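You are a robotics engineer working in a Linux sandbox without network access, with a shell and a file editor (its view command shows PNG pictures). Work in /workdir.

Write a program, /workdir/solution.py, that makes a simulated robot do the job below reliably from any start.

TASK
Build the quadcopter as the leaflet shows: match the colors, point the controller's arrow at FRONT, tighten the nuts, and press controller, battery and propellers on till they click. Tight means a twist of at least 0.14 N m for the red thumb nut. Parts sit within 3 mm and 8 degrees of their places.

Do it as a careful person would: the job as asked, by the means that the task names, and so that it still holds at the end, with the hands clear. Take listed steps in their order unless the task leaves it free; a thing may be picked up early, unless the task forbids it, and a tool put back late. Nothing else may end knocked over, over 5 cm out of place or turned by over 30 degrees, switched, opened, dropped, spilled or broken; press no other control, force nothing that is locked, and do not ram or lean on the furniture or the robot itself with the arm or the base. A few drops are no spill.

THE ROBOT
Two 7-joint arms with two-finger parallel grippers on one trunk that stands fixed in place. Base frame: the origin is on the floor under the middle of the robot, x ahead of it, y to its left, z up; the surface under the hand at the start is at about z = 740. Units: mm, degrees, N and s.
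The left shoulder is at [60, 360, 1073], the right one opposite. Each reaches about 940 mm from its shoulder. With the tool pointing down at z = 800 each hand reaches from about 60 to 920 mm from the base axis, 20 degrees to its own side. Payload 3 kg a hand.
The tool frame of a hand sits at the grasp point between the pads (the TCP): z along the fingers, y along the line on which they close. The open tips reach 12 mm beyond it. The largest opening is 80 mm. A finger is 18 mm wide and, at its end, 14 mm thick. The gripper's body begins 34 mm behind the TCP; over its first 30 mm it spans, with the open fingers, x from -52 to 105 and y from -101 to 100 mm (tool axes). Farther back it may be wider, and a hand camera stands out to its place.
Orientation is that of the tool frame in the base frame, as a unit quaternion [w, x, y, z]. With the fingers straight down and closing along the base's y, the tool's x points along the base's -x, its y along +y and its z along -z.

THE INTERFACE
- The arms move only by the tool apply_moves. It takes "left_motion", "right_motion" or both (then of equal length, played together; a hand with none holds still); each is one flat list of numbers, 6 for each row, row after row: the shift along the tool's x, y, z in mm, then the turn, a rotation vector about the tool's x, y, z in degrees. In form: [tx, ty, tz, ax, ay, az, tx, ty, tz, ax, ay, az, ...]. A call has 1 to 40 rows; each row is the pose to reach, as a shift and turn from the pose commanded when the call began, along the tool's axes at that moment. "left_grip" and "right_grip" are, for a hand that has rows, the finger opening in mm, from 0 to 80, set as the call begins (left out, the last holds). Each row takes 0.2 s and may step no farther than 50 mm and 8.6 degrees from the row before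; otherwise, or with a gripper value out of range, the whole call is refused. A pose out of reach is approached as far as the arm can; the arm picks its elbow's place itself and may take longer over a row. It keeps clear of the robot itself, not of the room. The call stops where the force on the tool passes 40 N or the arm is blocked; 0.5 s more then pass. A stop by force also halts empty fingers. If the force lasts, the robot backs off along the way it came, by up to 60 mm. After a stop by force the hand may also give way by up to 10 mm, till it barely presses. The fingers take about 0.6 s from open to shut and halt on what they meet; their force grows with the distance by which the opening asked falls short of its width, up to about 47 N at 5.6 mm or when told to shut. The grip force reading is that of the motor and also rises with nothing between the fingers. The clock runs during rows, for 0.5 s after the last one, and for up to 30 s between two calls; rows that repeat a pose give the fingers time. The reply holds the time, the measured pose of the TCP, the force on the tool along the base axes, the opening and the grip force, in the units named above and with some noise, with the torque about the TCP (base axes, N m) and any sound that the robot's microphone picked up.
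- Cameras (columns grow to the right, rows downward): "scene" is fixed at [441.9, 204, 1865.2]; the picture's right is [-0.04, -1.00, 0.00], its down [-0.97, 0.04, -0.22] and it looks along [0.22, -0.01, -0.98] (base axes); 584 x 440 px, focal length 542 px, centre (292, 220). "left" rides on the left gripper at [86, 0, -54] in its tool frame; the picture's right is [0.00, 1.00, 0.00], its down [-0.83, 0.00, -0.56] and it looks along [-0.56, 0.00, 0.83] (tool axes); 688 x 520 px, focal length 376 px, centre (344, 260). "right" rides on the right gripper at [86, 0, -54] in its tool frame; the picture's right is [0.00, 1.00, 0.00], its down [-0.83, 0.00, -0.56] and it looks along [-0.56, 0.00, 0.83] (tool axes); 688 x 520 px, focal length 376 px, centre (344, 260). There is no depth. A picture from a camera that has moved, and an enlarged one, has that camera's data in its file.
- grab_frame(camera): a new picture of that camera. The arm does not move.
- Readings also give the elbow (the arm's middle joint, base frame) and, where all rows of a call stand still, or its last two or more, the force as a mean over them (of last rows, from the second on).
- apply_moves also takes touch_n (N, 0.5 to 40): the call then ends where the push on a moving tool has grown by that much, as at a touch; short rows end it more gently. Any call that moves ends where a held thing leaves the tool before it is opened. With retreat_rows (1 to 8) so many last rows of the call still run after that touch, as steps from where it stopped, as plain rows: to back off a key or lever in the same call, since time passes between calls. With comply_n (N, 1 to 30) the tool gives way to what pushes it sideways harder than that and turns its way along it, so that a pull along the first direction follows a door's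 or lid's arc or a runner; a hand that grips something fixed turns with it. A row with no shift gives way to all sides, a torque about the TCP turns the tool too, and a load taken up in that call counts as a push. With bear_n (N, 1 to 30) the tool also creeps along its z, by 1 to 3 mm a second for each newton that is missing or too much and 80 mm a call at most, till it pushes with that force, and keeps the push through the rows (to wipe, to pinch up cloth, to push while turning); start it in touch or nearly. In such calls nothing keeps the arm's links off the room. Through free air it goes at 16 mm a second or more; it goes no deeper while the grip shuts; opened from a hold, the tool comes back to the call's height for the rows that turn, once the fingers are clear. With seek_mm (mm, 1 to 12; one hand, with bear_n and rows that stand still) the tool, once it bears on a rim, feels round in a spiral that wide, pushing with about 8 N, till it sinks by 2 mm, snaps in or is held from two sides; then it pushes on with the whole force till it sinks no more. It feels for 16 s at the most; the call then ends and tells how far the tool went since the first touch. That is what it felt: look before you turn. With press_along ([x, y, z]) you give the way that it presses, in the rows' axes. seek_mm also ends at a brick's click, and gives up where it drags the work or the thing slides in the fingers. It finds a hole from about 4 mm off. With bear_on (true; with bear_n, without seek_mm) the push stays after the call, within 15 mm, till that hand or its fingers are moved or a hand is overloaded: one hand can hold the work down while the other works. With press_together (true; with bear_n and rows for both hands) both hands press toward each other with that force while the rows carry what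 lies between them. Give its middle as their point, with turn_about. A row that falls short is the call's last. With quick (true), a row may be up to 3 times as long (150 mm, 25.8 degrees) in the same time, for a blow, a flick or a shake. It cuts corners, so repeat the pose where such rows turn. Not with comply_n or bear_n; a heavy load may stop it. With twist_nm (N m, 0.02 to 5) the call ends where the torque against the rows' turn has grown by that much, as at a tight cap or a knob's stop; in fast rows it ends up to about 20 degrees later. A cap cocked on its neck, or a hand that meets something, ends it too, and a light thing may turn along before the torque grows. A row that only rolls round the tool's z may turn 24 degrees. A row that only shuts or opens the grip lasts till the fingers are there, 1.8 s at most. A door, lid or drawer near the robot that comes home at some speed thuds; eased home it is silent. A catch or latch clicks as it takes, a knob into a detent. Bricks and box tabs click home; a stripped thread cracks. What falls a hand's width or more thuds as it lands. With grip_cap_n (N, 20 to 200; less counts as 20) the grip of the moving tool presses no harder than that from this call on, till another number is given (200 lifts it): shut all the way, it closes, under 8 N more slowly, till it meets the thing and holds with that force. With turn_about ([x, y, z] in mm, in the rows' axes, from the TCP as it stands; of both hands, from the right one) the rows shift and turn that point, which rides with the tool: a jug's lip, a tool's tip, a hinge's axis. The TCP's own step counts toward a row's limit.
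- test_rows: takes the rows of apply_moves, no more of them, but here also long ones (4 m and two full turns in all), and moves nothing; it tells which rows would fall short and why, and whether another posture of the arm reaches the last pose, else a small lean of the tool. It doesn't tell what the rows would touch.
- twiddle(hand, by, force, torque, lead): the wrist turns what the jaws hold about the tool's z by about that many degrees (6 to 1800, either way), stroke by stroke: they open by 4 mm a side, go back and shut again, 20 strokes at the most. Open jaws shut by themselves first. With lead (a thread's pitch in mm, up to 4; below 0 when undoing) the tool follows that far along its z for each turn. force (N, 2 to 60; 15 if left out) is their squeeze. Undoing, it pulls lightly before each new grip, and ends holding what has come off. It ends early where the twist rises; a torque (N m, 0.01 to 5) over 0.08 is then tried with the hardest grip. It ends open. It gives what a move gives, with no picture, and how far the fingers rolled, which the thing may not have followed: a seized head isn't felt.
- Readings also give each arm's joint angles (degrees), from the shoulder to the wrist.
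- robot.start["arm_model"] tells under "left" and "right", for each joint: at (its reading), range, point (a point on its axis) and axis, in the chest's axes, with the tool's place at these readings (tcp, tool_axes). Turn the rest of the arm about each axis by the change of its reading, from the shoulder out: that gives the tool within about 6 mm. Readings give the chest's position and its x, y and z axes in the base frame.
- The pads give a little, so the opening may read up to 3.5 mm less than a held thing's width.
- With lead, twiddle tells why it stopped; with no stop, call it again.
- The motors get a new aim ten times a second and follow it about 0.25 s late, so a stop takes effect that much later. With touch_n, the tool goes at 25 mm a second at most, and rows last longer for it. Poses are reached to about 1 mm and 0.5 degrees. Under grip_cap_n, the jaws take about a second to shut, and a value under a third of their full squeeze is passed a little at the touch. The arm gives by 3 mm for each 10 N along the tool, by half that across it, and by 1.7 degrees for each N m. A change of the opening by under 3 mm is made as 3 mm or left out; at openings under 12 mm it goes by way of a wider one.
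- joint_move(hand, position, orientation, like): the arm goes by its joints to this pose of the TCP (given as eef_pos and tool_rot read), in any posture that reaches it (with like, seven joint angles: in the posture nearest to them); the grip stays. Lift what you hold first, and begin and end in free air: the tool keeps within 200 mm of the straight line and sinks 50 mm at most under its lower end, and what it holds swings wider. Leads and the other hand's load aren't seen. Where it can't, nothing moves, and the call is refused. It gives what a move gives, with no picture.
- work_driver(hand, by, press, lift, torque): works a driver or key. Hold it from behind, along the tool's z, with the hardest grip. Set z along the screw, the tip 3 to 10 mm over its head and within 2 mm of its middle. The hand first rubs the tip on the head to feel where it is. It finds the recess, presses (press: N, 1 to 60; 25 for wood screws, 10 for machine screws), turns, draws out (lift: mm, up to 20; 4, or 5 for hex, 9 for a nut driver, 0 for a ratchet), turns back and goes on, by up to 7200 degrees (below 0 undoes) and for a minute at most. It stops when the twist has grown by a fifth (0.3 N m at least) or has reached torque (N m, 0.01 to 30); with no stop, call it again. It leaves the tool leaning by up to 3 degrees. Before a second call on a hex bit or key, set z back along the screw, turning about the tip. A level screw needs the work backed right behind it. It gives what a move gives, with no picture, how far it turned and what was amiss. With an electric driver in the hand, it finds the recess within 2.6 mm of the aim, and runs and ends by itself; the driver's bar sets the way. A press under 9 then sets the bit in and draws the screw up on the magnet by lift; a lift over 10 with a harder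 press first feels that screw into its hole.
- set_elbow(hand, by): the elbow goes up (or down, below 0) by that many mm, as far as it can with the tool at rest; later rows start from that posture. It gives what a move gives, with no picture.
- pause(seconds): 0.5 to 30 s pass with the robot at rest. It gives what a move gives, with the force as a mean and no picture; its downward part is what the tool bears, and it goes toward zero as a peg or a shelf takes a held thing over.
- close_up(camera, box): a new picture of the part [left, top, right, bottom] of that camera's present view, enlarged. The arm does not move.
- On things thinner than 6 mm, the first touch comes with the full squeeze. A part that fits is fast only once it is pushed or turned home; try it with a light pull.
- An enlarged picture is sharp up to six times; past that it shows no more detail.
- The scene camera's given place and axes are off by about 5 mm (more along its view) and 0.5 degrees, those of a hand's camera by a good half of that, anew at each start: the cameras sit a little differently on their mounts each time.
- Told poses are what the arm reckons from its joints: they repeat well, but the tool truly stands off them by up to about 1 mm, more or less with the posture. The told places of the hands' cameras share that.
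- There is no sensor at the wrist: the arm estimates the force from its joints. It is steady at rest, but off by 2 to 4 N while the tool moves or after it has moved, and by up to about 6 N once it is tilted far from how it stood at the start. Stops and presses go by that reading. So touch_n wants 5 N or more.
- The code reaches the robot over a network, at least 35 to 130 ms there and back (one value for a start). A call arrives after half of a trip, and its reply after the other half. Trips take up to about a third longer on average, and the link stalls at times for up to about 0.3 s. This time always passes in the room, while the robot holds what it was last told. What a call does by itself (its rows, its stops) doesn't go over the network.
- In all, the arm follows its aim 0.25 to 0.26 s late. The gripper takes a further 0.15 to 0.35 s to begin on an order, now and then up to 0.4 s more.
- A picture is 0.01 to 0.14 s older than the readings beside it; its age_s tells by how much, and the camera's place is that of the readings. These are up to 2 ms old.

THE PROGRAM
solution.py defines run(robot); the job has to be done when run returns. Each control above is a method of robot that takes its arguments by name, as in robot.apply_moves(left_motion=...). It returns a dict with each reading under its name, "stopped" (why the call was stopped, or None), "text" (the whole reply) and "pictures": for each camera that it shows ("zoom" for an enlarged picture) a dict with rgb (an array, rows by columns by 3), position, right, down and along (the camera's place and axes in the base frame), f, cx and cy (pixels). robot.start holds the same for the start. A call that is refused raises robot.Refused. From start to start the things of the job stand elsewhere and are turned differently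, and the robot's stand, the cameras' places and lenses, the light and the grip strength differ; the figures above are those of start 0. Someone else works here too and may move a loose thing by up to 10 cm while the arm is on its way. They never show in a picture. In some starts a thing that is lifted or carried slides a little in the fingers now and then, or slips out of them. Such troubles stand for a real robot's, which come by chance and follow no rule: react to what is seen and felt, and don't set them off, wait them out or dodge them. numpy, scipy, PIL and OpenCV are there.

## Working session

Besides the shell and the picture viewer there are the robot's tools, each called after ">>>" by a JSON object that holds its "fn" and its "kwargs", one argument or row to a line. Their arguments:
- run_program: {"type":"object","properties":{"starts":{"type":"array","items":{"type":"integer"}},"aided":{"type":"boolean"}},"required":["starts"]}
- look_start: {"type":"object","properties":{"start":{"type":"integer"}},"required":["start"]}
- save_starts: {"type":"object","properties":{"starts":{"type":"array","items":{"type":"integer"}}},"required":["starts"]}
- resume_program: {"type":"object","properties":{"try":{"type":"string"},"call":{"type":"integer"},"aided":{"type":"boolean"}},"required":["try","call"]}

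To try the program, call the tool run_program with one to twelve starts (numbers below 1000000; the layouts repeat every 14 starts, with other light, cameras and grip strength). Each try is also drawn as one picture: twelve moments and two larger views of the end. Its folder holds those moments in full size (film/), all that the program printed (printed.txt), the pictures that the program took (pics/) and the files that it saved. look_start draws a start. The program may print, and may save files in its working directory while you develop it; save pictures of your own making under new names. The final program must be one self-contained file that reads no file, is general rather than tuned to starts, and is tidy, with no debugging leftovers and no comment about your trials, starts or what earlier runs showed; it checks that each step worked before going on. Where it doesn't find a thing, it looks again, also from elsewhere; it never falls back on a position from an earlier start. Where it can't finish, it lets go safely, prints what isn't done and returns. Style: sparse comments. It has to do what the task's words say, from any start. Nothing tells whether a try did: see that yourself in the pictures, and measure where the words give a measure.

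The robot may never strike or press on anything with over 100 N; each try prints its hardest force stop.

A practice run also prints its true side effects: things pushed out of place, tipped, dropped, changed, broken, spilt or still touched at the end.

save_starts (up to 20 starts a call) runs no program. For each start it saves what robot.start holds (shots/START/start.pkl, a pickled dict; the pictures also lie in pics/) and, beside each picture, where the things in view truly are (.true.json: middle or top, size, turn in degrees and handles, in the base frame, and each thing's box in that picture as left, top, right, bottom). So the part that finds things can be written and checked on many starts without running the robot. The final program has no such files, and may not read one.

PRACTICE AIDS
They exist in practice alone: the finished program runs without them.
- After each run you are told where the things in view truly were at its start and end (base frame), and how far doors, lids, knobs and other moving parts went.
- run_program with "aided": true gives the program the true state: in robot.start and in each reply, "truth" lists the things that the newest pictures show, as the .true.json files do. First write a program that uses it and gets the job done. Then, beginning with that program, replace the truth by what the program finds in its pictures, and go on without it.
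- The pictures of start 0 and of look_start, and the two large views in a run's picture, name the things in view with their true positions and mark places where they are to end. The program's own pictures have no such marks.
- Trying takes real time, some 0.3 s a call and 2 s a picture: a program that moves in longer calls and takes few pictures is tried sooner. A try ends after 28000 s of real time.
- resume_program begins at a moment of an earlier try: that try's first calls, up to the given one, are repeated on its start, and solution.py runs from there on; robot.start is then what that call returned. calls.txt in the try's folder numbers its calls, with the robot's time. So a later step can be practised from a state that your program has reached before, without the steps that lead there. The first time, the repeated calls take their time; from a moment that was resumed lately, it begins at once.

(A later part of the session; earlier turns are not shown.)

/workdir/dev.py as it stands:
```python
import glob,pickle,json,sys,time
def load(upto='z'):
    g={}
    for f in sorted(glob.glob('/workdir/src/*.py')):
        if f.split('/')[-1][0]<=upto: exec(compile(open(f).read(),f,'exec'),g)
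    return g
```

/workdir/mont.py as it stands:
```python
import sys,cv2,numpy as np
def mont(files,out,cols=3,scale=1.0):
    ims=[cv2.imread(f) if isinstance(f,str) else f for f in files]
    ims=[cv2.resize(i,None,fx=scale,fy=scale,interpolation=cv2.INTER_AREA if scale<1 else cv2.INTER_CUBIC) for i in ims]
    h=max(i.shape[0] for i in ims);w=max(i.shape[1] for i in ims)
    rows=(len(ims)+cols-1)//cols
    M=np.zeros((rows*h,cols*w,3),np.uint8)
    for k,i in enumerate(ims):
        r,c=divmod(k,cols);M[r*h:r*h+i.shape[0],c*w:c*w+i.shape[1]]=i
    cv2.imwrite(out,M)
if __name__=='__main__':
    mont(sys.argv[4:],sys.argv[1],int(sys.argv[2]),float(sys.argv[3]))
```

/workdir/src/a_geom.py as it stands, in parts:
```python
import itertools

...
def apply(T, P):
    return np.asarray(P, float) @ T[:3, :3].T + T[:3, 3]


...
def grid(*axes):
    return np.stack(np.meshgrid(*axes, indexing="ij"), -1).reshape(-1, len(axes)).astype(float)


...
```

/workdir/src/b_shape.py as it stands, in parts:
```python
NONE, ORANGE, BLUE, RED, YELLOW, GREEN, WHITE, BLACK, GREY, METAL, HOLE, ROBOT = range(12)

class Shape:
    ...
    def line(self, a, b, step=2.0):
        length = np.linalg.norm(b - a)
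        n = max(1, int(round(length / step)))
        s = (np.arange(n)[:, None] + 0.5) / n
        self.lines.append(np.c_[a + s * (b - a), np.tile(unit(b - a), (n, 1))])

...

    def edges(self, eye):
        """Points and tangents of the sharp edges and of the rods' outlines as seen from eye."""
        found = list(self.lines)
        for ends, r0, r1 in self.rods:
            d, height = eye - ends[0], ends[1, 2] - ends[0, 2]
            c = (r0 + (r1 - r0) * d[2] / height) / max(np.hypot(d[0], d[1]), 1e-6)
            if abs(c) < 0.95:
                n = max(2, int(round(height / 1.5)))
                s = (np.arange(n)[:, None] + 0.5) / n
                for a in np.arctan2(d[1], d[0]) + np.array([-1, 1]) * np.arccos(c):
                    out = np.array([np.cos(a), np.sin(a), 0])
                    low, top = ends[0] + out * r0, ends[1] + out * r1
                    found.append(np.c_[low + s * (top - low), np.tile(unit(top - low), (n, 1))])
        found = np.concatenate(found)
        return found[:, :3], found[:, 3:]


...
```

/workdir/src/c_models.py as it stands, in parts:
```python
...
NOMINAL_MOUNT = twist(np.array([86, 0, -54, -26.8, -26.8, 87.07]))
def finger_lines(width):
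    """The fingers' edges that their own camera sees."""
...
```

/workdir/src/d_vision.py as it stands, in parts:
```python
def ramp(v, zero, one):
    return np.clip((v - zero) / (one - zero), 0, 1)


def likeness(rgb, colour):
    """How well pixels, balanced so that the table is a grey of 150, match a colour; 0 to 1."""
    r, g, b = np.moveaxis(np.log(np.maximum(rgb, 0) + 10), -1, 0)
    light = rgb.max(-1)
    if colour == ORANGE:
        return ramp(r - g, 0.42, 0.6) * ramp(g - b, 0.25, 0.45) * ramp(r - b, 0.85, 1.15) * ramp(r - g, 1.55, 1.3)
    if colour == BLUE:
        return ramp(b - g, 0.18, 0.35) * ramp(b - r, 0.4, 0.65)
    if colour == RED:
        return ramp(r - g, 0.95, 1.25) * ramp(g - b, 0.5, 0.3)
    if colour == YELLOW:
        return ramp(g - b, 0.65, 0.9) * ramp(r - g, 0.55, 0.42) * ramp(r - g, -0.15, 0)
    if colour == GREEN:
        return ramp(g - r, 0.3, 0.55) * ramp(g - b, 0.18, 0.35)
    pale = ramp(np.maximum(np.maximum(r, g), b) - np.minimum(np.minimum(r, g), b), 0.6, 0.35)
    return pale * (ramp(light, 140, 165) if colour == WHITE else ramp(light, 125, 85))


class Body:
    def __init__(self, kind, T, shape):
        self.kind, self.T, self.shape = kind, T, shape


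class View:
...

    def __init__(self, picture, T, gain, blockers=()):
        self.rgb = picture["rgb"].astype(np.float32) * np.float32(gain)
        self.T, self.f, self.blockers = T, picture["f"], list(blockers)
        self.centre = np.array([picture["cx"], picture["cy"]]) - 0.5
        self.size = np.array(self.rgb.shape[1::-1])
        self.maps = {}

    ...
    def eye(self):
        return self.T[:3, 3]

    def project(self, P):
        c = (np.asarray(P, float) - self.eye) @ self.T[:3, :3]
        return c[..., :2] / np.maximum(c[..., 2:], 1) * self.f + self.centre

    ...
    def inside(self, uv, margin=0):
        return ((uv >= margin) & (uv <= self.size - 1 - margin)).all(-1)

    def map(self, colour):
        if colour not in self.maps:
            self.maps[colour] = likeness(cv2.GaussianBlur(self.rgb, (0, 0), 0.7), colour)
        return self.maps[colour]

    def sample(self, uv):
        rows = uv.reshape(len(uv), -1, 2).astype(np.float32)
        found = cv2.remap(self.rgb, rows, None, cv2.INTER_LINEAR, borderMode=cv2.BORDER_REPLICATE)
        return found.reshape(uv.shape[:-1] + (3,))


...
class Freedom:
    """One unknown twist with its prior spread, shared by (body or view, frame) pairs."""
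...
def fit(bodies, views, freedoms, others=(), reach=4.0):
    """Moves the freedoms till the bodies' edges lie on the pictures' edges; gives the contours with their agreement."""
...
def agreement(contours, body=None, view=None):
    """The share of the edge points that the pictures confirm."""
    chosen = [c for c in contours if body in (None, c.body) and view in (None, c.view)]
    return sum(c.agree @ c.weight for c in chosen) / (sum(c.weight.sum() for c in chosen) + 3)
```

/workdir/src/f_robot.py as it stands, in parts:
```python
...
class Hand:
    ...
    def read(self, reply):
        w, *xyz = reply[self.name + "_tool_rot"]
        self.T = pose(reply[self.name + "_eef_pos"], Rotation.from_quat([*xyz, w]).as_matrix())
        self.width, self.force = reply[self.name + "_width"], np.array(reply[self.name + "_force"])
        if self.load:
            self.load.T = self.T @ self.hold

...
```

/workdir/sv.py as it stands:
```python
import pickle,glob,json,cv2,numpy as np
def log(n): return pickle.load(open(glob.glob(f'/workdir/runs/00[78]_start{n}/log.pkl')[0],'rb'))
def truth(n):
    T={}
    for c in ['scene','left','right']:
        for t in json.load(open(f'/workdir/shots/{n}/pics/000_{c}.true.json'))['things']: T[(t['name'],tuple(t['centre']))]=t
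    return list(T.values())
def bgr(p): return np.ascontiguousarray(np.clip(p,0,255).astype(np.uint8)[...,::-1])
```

View /workdir/v/a.png

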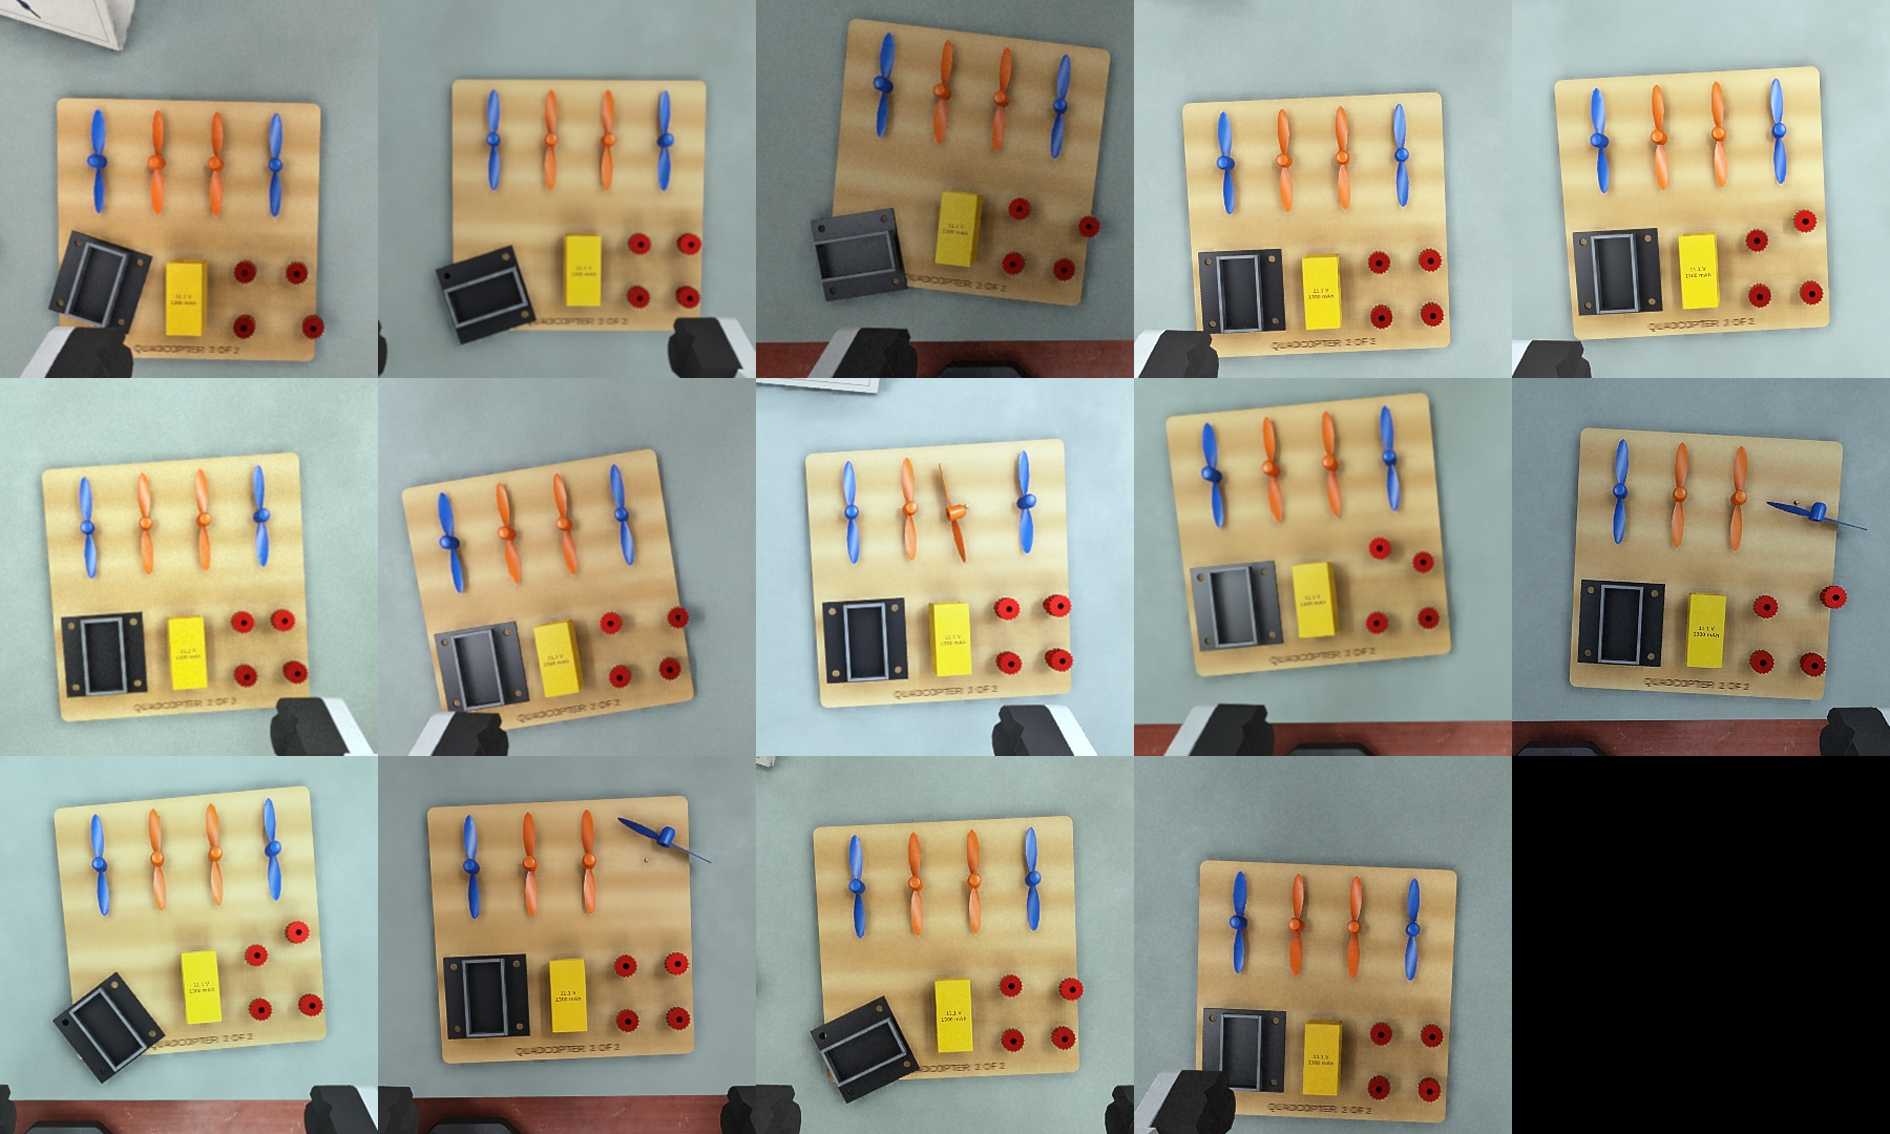

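```bash
cd /workdir && python3 - <<'E'
import sv
from mont import mont
a=[]
for n in range(14):
    S=[l for l in sv.log(n) if l['tag']=='survey']
    a.append(sv.bgr(S[1]['pic']['rgb'])[0:420,0:620])
mont(a,'v/a.png',4,0.8)
E
```

```text
(no output)
```

View /workdir/v/a.png

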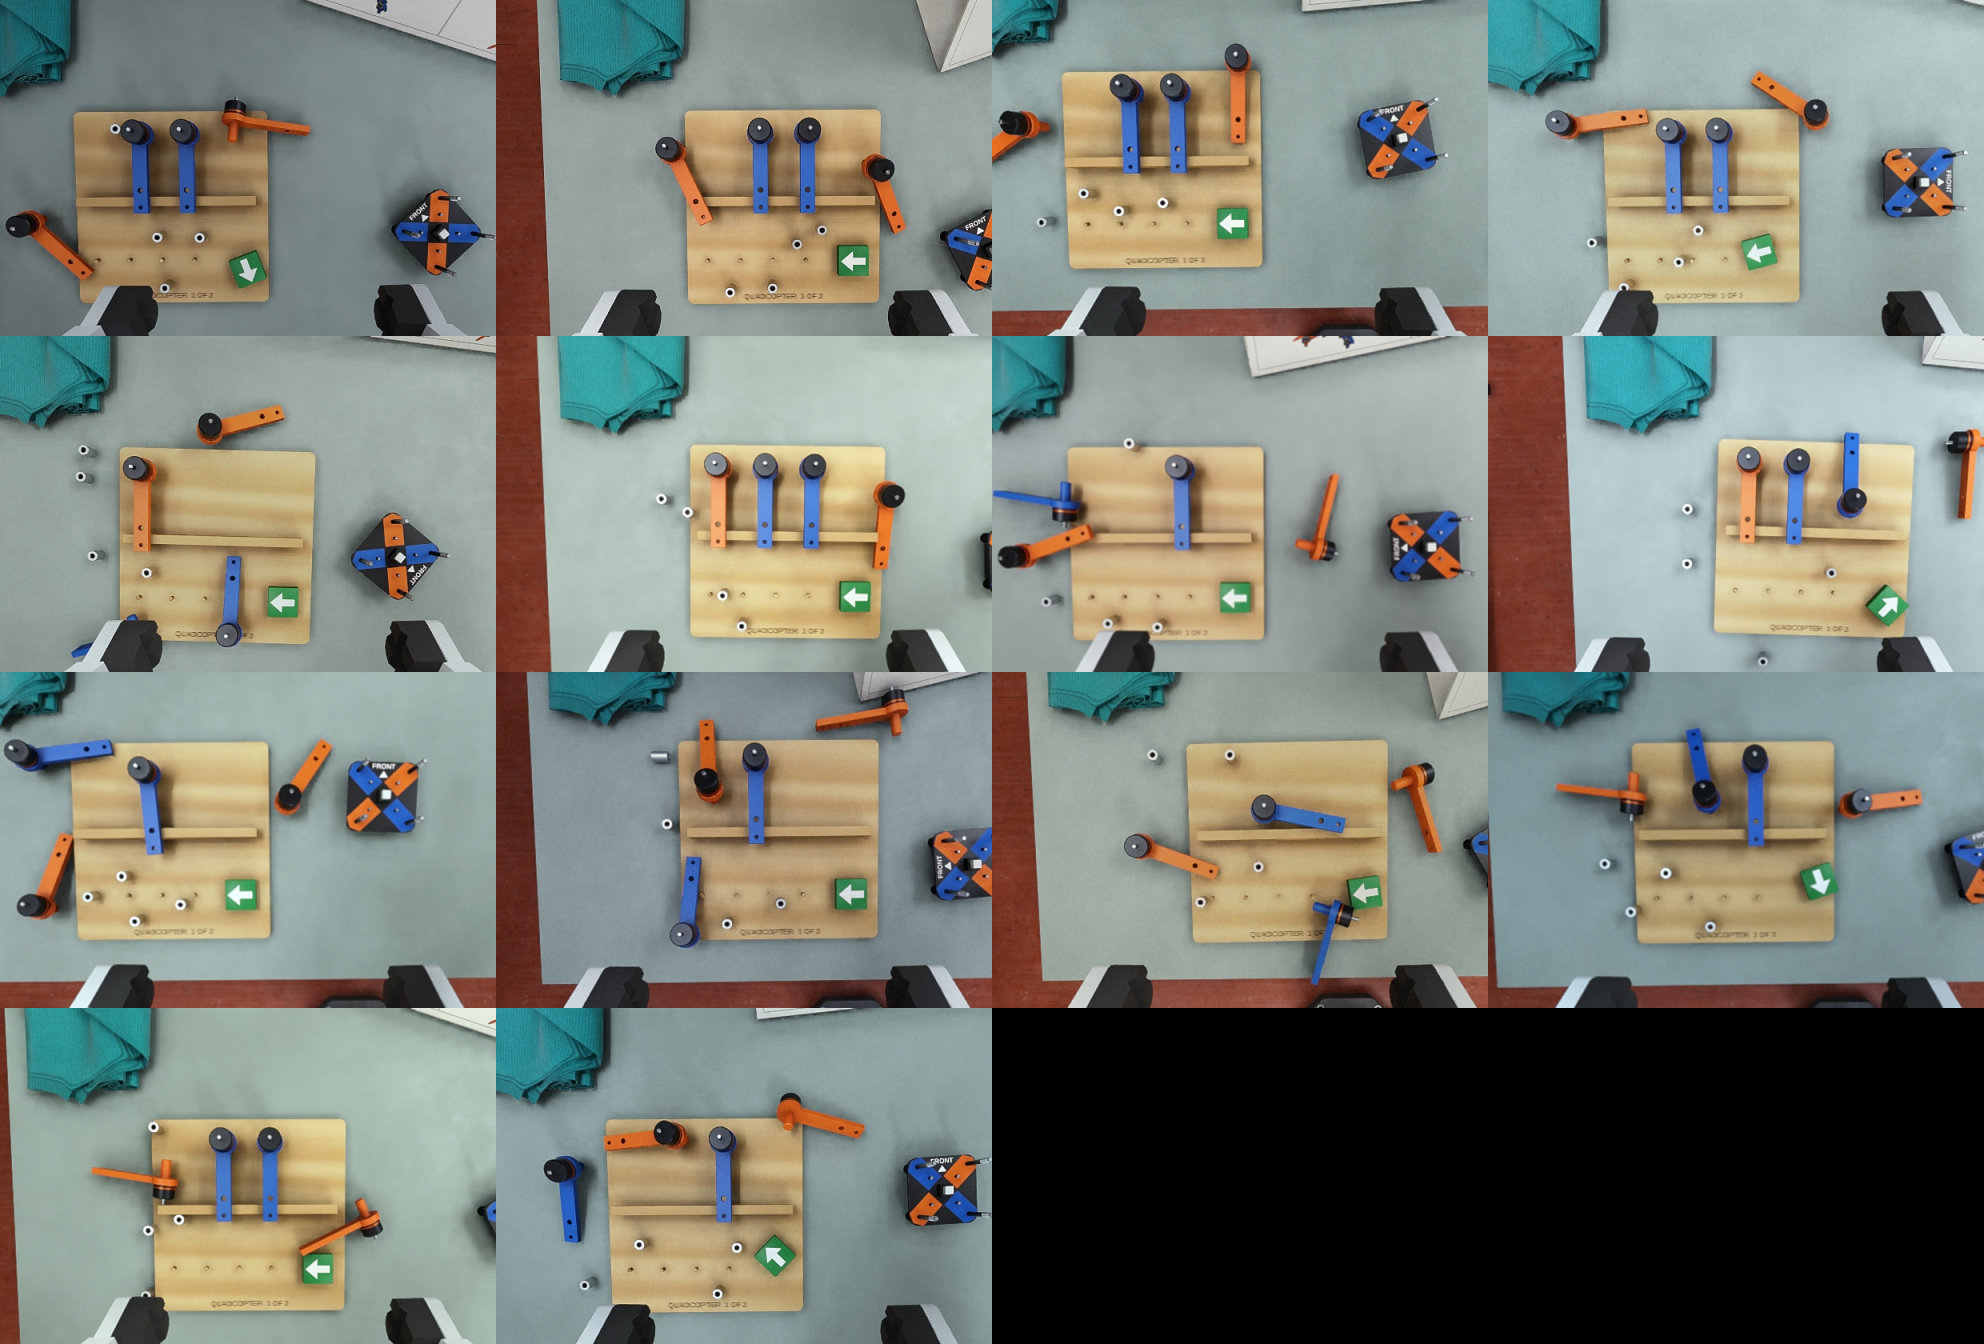

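```bash
cd /workdir && python3 - <<'E'
import re
s=open('src/d_vision.py').read()
s=s.replace('''    pale = ramp(np.maximum(np.maximum(r, g), b) - np.minimum(np.minimum(r, g), b), 0.6, 0.35)
    return pale * (ramp(light, 140, 165) if colour == WHITE else ramp(light, 125, 85))
''','''    if colour == WOOD:
        return ramp(r - g, 0.1, 0.16) * ramp(r - g, 0.6, 0.48) * ramp(g - b, 0.16, 0.26) * ramp(light, 30, 45)
    chroma = np.maximum(np.maximum(r, g), b) - np.minimum(np.minimum(r, g), b)
    if colour == TABLE:
        return ramp(chroma, 0.11, 0.07) * ramp(light, 70, 90) * ramp(light, 190, 175)
    pale = ramp(chroma, 0.6, 0.35)
    if colour == METAL:
        return pale * (1 - likeness(rgb, TABLE)) * (1 - likeness(rgb, WOOD))
    return pale * (ramp(light, 140, 165) if colour == WHITE else ramp(light, 125, 85))
''')
s=s.replace('''    def __init__(self, picture, T, gain, blockers=()):
        self.rgb = picture["rgb"].astype(np.float32) * np.float32(gain)
''','''    def __init__(self, picture, T, tint, blockers=()):
        rgb = picture["rgb"].astype(np.float32) * np.float32(tint)
        few = rgb[::4, ::4].reshape(-1, 3)
        grey = few[(np.ptp(np.log(few + 10), axis=1) < 0.06) & (few[:, 1] > 0.75 * few.mean()), 1]
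        self.rgb = rgb * np.float32(150 / (np.median(grey) if len(grey) > 0.1 * len(few) else 1.2 * few.mean()))
''')
s=s.replace('''    def sample(self, uv):''','''    def cover(self, solids, grow=0):
        """The pixels that (shape, pose) pairs cover."""
        mask = np.zeros(self.rgb.shape[:2], np.uint8)
        for shape, T in solids:
            for corners in shape.points:
                P = apply(T, corners)
                if ((P - self.eye) @ self.T[:3, 2]).min() > 10:
                    cv2.fillConvexPoly(mask, cv2.convexHull(np.rint(self.project(P)).astype(np.int32)), 1)
        return cv2.dilate(mask, np.ones((2 * grow + 1,) * 2, np.uint8)) > 0

    def pick(self, image, P):
        """The image's values where points show, and 0 outside it."""
        uv = self.project(P)
        i = np.clip(np.rint(uv), 0, self.size - 1).astype(int)
        return image[i[..., 1], i[..., 0]] * self.inside(uv)

    def sample(self, uv):''')
open('src/d_vision.py','w').write(s)
s=open('src/b_shape.py').read()
s=s.replace("HOLE, ROBOT = range(12)","HOLE, WOOD, TABLE, ROBOT = range(14)")
open('src/b_shape.py','w').write(s)
E
cat > src/e_detect.py <<'E'
def find_mount(views, width):
    """The camera's pose in the tool frame, from views of its own fingers."""
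    for view in views:
        view.T, view.blockers = NOMINAL_MOUNT, []
    fingers = Body("fingers", np.eye(4), finger_lines(width))
    freedom = Freedom([4, 4, 4, 0.25, 0.25, 0.25], [(view, NOMINAL_MOUNT) for view in views])
    for reach in (10, 3):
        contours = fit([fingers], views, [freedom], reach=reach)
    return views[0].T, agreement(contours)


def find_tint(views):
    """Gains that turn the commonest pale colour, the table's, into grey."""
    rgb = np.concatenate([cv2.blur(view.rgb, (3, 3))[::3, ::3].reshape(-1, 3) for view in views])
    rgb = rgb[rgb.min(1) > 60]
    chroma = np.log(rgb[:, 1:2] / rgb)
    middle = np.zeros(3)
    for radius in (0.3, 0.2, 0.1, 0.06, 0.04):
        middle = np.median(chroma[np.abs(chroma - middle).max(1) < radius], axis=0)
    return np.exp(middle)
E
cat >> sv.py <<'E'
def views(g,n,tags=('survey',),verbose=False):
    L=log(n); out=[]
    for h in('left','right'):
        mk=lambda l,T,t: g['View'](l['pic'],T,t,[(g['gripper_shape'](l['width']),l['T']),(g['gripper_shape'](l['otherw']),l['otherT'])])
        M=[l for l in L if l['hand']==h]
        tint=g['find_tint']([mk(l,np.eye(4),1) for l in M if l['tag']=='survey'])
        mount,q=g['find_mount']([mk(l,np.eye(4),tint) for l in M if l['tag']=='fingers'],80.)
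        if verbose: print(n,h,tint.round(2),g['untwist'](g['inverse'](g['NOMINAL_MOUNT'])@mount).round(2),round(q,2))
        out+=[mk(l,l['T']@mount,tint) for l in M if l['tag'] in tags]
    return out
E
cat > t10.py <<'E'
import dev,sv
g=dev.load();globals().update(g)
from mont import mont
a=[]
for n in range(14):
    V=sv.views(g,n,verbose=True)
    if n in(2,7,9,0):
      for v in (V[0],V[2],V[4]):
        o=np.dstack([v.map(TABLE),v.map(WOOD),v.map(METAL)])*255
        o[v.cover(v.blockers)]*=0.5
        a.append(o.astype(np.uint8))
mont(a,'v/a.png',3,0.8)
E
time python3 t10.py
```

```text
0 left [1.11 1.   0.99] [ 3.3   1.9  -4.68 -0.01  0.09  0.19] 0.91
0 right [1.08 1.   1.01] [ 1.37  1.46  7.57 -0.01  0.04  0.09] 0.94
1 left [1.08 1.   1.02] [-1.2   1.77  0.73  0.03 -0.02 -0.06] 0.93
1 right [1.11 1.   1.01] [-0.17 -0.26 -6.   -0.02  0.08  0.21] 0.9
2 left [1.12 1.   1.02] [ 2.49  2.79  1.46 -0.04 -0.07 -0.17] 0.89
2 right [1.11 1.   1.02] [ 1.55  0.43  5.12 -0.03  0.   -0.04] 0.92
3 left [1.12 1.   1.01] [-2.24  0.98 -1.11 -0.02 -0.1  -0.13] 0.93
3 right [1.11 1.   1.01] [-1.43 -0.3   4.15 -0.01  0.04  0.12] 0.93
4 left [1.09 1.   1.04] [ 0.48  2.86 -1.19 -0.08 -0.03 -0.08] 0.91
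4 right [1.11 1.   1.  ] [-2.04 -0.94 10.   -0.04  0.01  0.  ] 0.92
5 left [1.09 1.   1.05] [-1.46 -0.24 -1.9   0.02  0.02  0.1 ] 0.92
5 right [1.13 1.   1.04] [ 2.06  0.5  -0.92 -0.06  0.09  0.2 ] 0.92
6 left [1.07 1.   1.01] [ 0.03 -0.3  -0.44 -0.01 -0.07 -0.21] 0.93
6 right [1.1 1.  1. ] [ 1.51 -2.49  0.91  0.   -0.05 -0.17] 0.88
7 left [1.11 1.   0.99] [-0.11 -1.9   0.63  0.02  0.06  0.12] 0.94
7 right [1.14 1.   0.97] [-1.7  -0.5   1.2   0.01 -0.03  0.01] 0.92
8 left [1.12 1.   1.02] [ 2.32  1.03  1.43  0.01 -0.03 -0.1 ] 0.9
8 right [1.14 1.   1.02] [-1.18  1.27  6.15  0.01 -0.02 -0.04] 0.86
9 left [1.1  1.   0.98] [ 1.24  1.55  4.83 -0.01  0.11  0.21] 0.93
9 right [1.16 1.   0.96] [-1.69  0.44  6.22 -0.03 -0.08 -0.14] 0.92
10 left [1.07 1.   1.05] [-1.28  1.98  5.02 -0.02  0.    0.06] 0.93
10 right [1.18 1.   1.01] [ 0.71 -2.08 -3.03  0.   -0.1  -0.24] 0.9
11 left [1.18 1.   0.97] [ 1.22 -0.77  8.04  0.02 -0.04 -0.1 ] 0.9
11 right [1.1  1.   1.01] [-0.76 -1.02  1.96 -0.02 -0.01  0.01] 0.91
12 left [1.12 1.   1.06] [-0.72  0.44 -4.48 -0.03 -0.08 -0.2 ] 0.91
12 right [1.12 1.   1.03] [-1.59 -0.44  2.84 -0.   -0.04 -0.1 ] 0.92
13 left [1.14 1.   1.  ] [ 1.2  -0.79 -0.05 -0.05 -0.03 -0.05] 0.93
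13 right [1.12 1.   1.01] [-1.11  2.81  2.59 -0.03 -0.1  -0.22] 0.91
real	0m5.689s
user	0m5.450s
sys	0m0.265s
```

View /workdir/v/a.png

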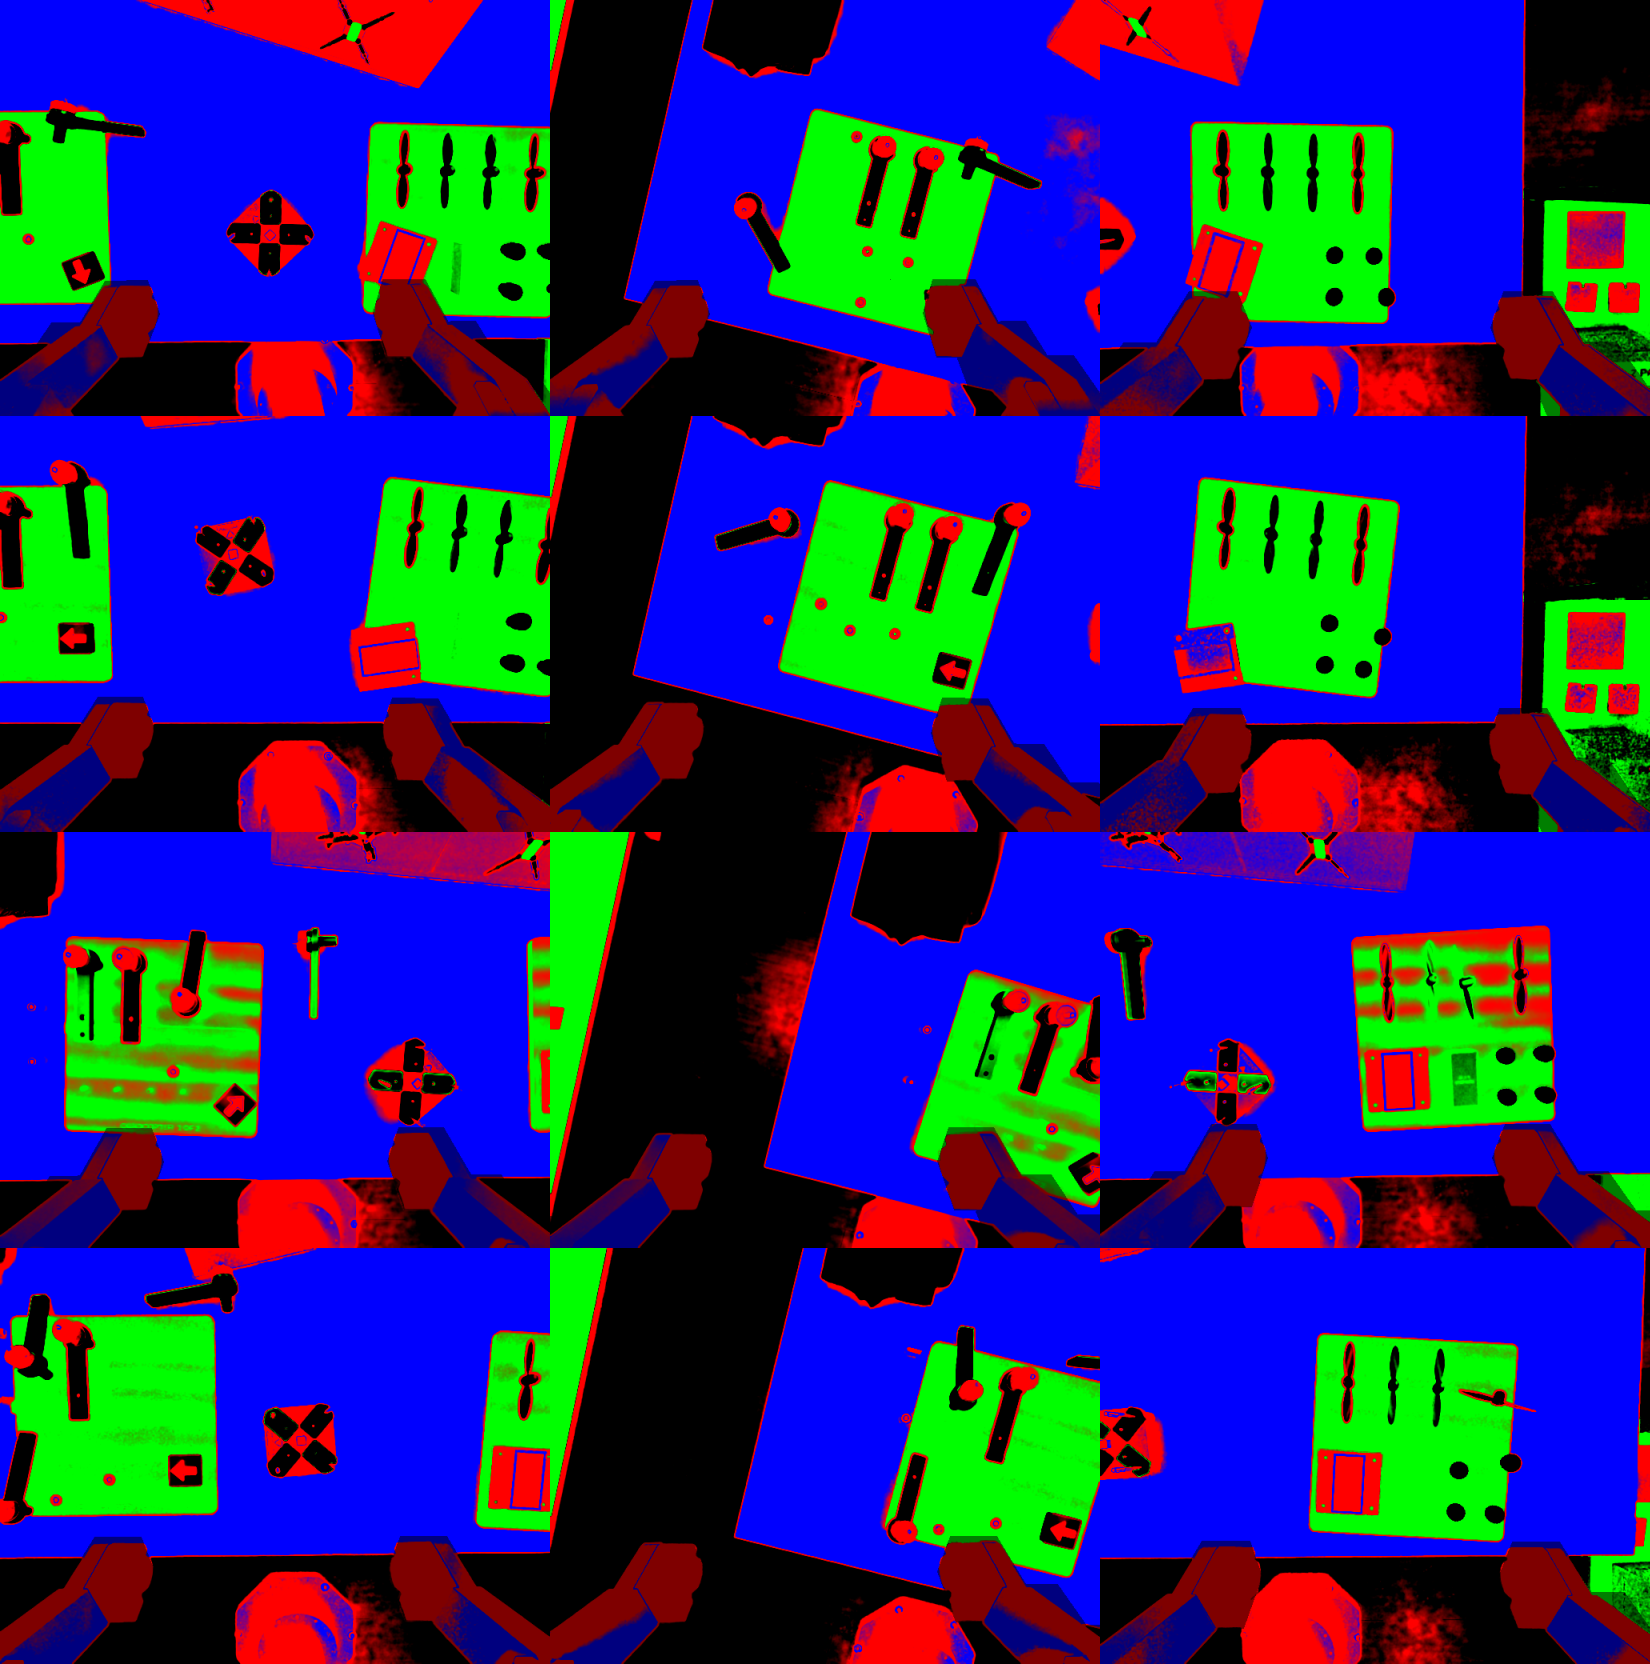

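```bash
cd /workdir && cat > t11.py <<'E'
import dev,sv,pickle
g=dev.load();globals().update(g)
D=[]
for n in range(14):
    V=sv.views(g,n); S=[l for l in sv.log(n) if l['tag']=='survey']; T=sv.truth(n)
    for k in (1,4):
        v=V[k]; raw=cv2.blur(S[k]['pic']['rgb'].astype(np.float32),(3,3))
        t=np.median(raw[v.map(TABLE)>0.9],0)
        P=grid(np.arange(620,850,4),np.arange(-450,520,4),[748]); uv=np.rint(v.project(P)).astype(int); uv=uv[v.inside(uv)]
        c=raw[uv[:,1],uv[:,0]]; l=np.log(v.rgb[uv[:,1],uv[:,0]]+10)
        wood=np.median(c[(l[:,0]-l[:,1]>0.06)&(l[:,0]-l[:,1]<0.45)&(l[:,1]-l[:,2]>0.1)&(l[:,1]-l[:,2]<0.7)],0)
        def at(name,dz):
            t=[t for t in T if name in t['name']]
            o=[]
            for a in t:
                u=np.rint(v.project(np.add(a['centre'],dz))).astype(int)
                if v.inside(u,5): o.append(raw[u[1],u[0]])
            return np.median(o,0) if o else None
        print(n,k,t,wood,at('orange motor',0) if k==1 else at('orange prop',0),at('blue motor',0) if k==1 else at('blue prop',0),at('nut',[7,0,10]), 'max',np.percentile(raw,99.9).round())
E
python3 t11.py | sed 's/\.[0-9]*//g; s/  */ /g'
```

```text
0 1 [116 128 129] [147 122 85] [189 91 37] [ 45 83 158] None max 199
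0 4 [153 164 162] [197 159 107] [229 108 37 ] [ 42 97 196] [111 12 9] max 230
1 1 [147 158 155] [185 152 106] [222 116 55] [ 60 106 192 ] None max 227
1 4 [145 161 158] [191 161 111] [217 117 50] [ 54 102 189 ] [164 24 18] max 218
2 1 [144 161 159] [192 164 114] [226 114 44] [ 65 114 202] None max 233
2 4 [108 120 118 ] [139 113 76] [166 79 28] [ 22 56 121] [105 10 7] max 165
3 1 [163 182 181] [197 178 132] [224 140 72] [ 89 138 213] None max 234
3 4 [178 197 195] [219 194 139] [236 133 49 ] [ 60 123 220 ] [162 22 18] max 254
4 1 [150 163 157] [190 168 118] [212 131 64] [ 63 85 121] None max 216
4 4 [185 206 205] [223 200 142] [246 142 51] [ 61 121 224 ] [164 22 18 ] max 255
5 1 [178 195 186] [213 185 129] [242 151 79] [ 89 143 224] None max 246
5 4 [184 208 200] [227 208 144] [248 149 60] [ 67 132 226 ] [200 28 25 ] max 253
6 1 [154 164 162] [206 175 128] [227 121 49] [ 69 114 197 ] None max 228
6 4 [149 163 163] [201 170 123] [226 119 51] [ 47 91 181 ] [161 22 18] max 231
7 1 [179 199 201] [211 189 143] [206 128 75] [ 67 133 229] None max 244
7 4 [185 211 219 ] [224 212 164] [244 177 110] [ 66 136 238 ] [238 52 50 ] max 255
8 1 [151 169 166] [201 177 127] [229 127 51] [ 84 130 214 ] None max 245
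8 4 [151 172 168] [189 163 112] [215 108 41 ] [ 34 74 153 ] [156 23 17] max 232
9 1 [135 149 153 ] [176 148 109] [203 101 37 ] [ 60 104 188 ] None max 221
9 4 [125 144 150 ] [163 142 104] [185 99 36 ] [ 32 84 173 ] [154 20 19 ] max 201
10 1 [150 161 153] [188 162 112] [188 102 46] [ 56 101 167 ] None max 213
10 4 [173 203 202] [209 199 143] [234 154 66] [ 54 124 224 ] [202 38 30 ] max 250
11 1 [128 151 156] [169 148 105] [208 115 64] [ 32 83 182 ] None max 242
11 4 [136 150 149] [177 144 97] [212 101 34] [ 32 79 167 ] [163 21 17] max 216
12 1 [156 175 165] [199 172 114] [229 120 44 ] [ 66 119 204] None max 238
12 4 [158 177 172] [196 168 113] [220 120 39 ] [ 42 101 194 ] [165 21 17 ] max 226
13 1 [137 155 156] [182 159 114] [210 101 35] [ 55 104 195 ] None max 225
13 4 [135 151 150] [173 143 99] [199 95 40] [ 43 89 173 ] [122 14 11] max 203
```

```bash
cd /workdir && python3 - <<'E'
s=open('src/d_vision.py').read()
s=s.replace('''        rgb = picture["rgb"].astype(np.float32) * np.float32(tint)
''','''        rgb = picture["rgb"].astype(np.float32)
        rgb = (rgb + 0.0075 * np.maximum(rgb - 170, 0) ** 2) * np.float32(tint)  # undoes the squeezed highlights
''')
s=s.replace("ramp(r - g, 0.6, 0.48) * ramp(g - b, 0.16, 0.26) * ramp(light, 30, 45)","ramp(r - g, 0.56, 0.46) * ramp(g - b, 0.16, 0.26) * ramp(g - b, 0.9, 0.7)")
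open('src/d_vision.py','w').write(s)
s=open('src/b_shape.py').read()
s=s.replace('''    def edges(self, eye):''','''    def encloses(self, P, margin=0.0):
        return np.any([(P @ normals.T - offsets).max(1) < margin for normals, offsets, *_ in self.solids], axis=0)

    @functools.cached_property
    def skin(self):
        """Points spread evenly over the surface in random order, with their normals and colours."""
        rng, faces = np.random.default_rng(0), []
        for corners, (normals, _, colour, *_) in zip(self.points, self.solids):
            low, top = np.split(corners, 2)
            for i in range(len(low)):
                j = (i + 1) % len(low)
                faces += [(low[i], low[j], top[j], normals[i], colour), (low[i], top[i], top[j], normals[i], colour),
                          (top[i], top[j], top.mean(0), normals[-2], colour),
                          (low[i], low[j], low.mean(0), normals[-1], colour)]
        a, b, c, normal, colour = map(np.array, zip(*faces))
        area = np.linalg.norm(np.cross(b - a, c - a), axis=1) / 2
        i = rng.choice(len(area), int(np.clip(area.sum() / 10, 400, 6000)), p=area / area.sum())
        mix = rng.dirichlet([1, 1, 1], len(i))
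        P = a[i] * mix[:, :1] + b[i] * mix[:, 1:2] + c[i] * mix[:, 2:]
        open_air = ~self.encloses(P + 0.01 * normal[i])
        return P[open_air], normal[i][open_air], colour[i][open_air]

    @functools.cached_property
    def corners(self):
        return np.concatenate(self.points)

    @functools.cached_property
    def cloud(self):
        return np.concatenate([self.skin[0], self.corners] + [line[::2, :3] for line in self.lines])

    def edges(self, eye):''')
open('src/b_shape.py','w').write(s)
s=open('src/a_geom.py').read()
s=s.replace("import itertools","import functools\nimport itertools")
open('src/a_geom.py','w').write(s)
E
cat > t12.py <<'E'
import dev,sv
g=dev.load();globals().update(g)
from mont import mont
a=[]
for n,k,c in((5,1,(725,275)),(10,1,(770,300)),(11,4,(750,-280))):
    V=sv.views(g,n,('survey','survey2'))
    for v in (V[2*k+1],):
      for z in (748,772)[:1+(k==1)]:
        P=grid(c[0]+np.arange(150,-150,-.5),c[1]+np.arange(150,-150,-.5),[z]).reshape(600,600,3)
        im=sv.bgr(v.sample(v.project(P))*0.9)
        for i in range(0,600,100): im[i,::4]=0; im[::4,i]=0
        a.append(im)
mont(a,'v/a.png',3,1)
E
python3 t12.py
```

```text
(no output)
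```

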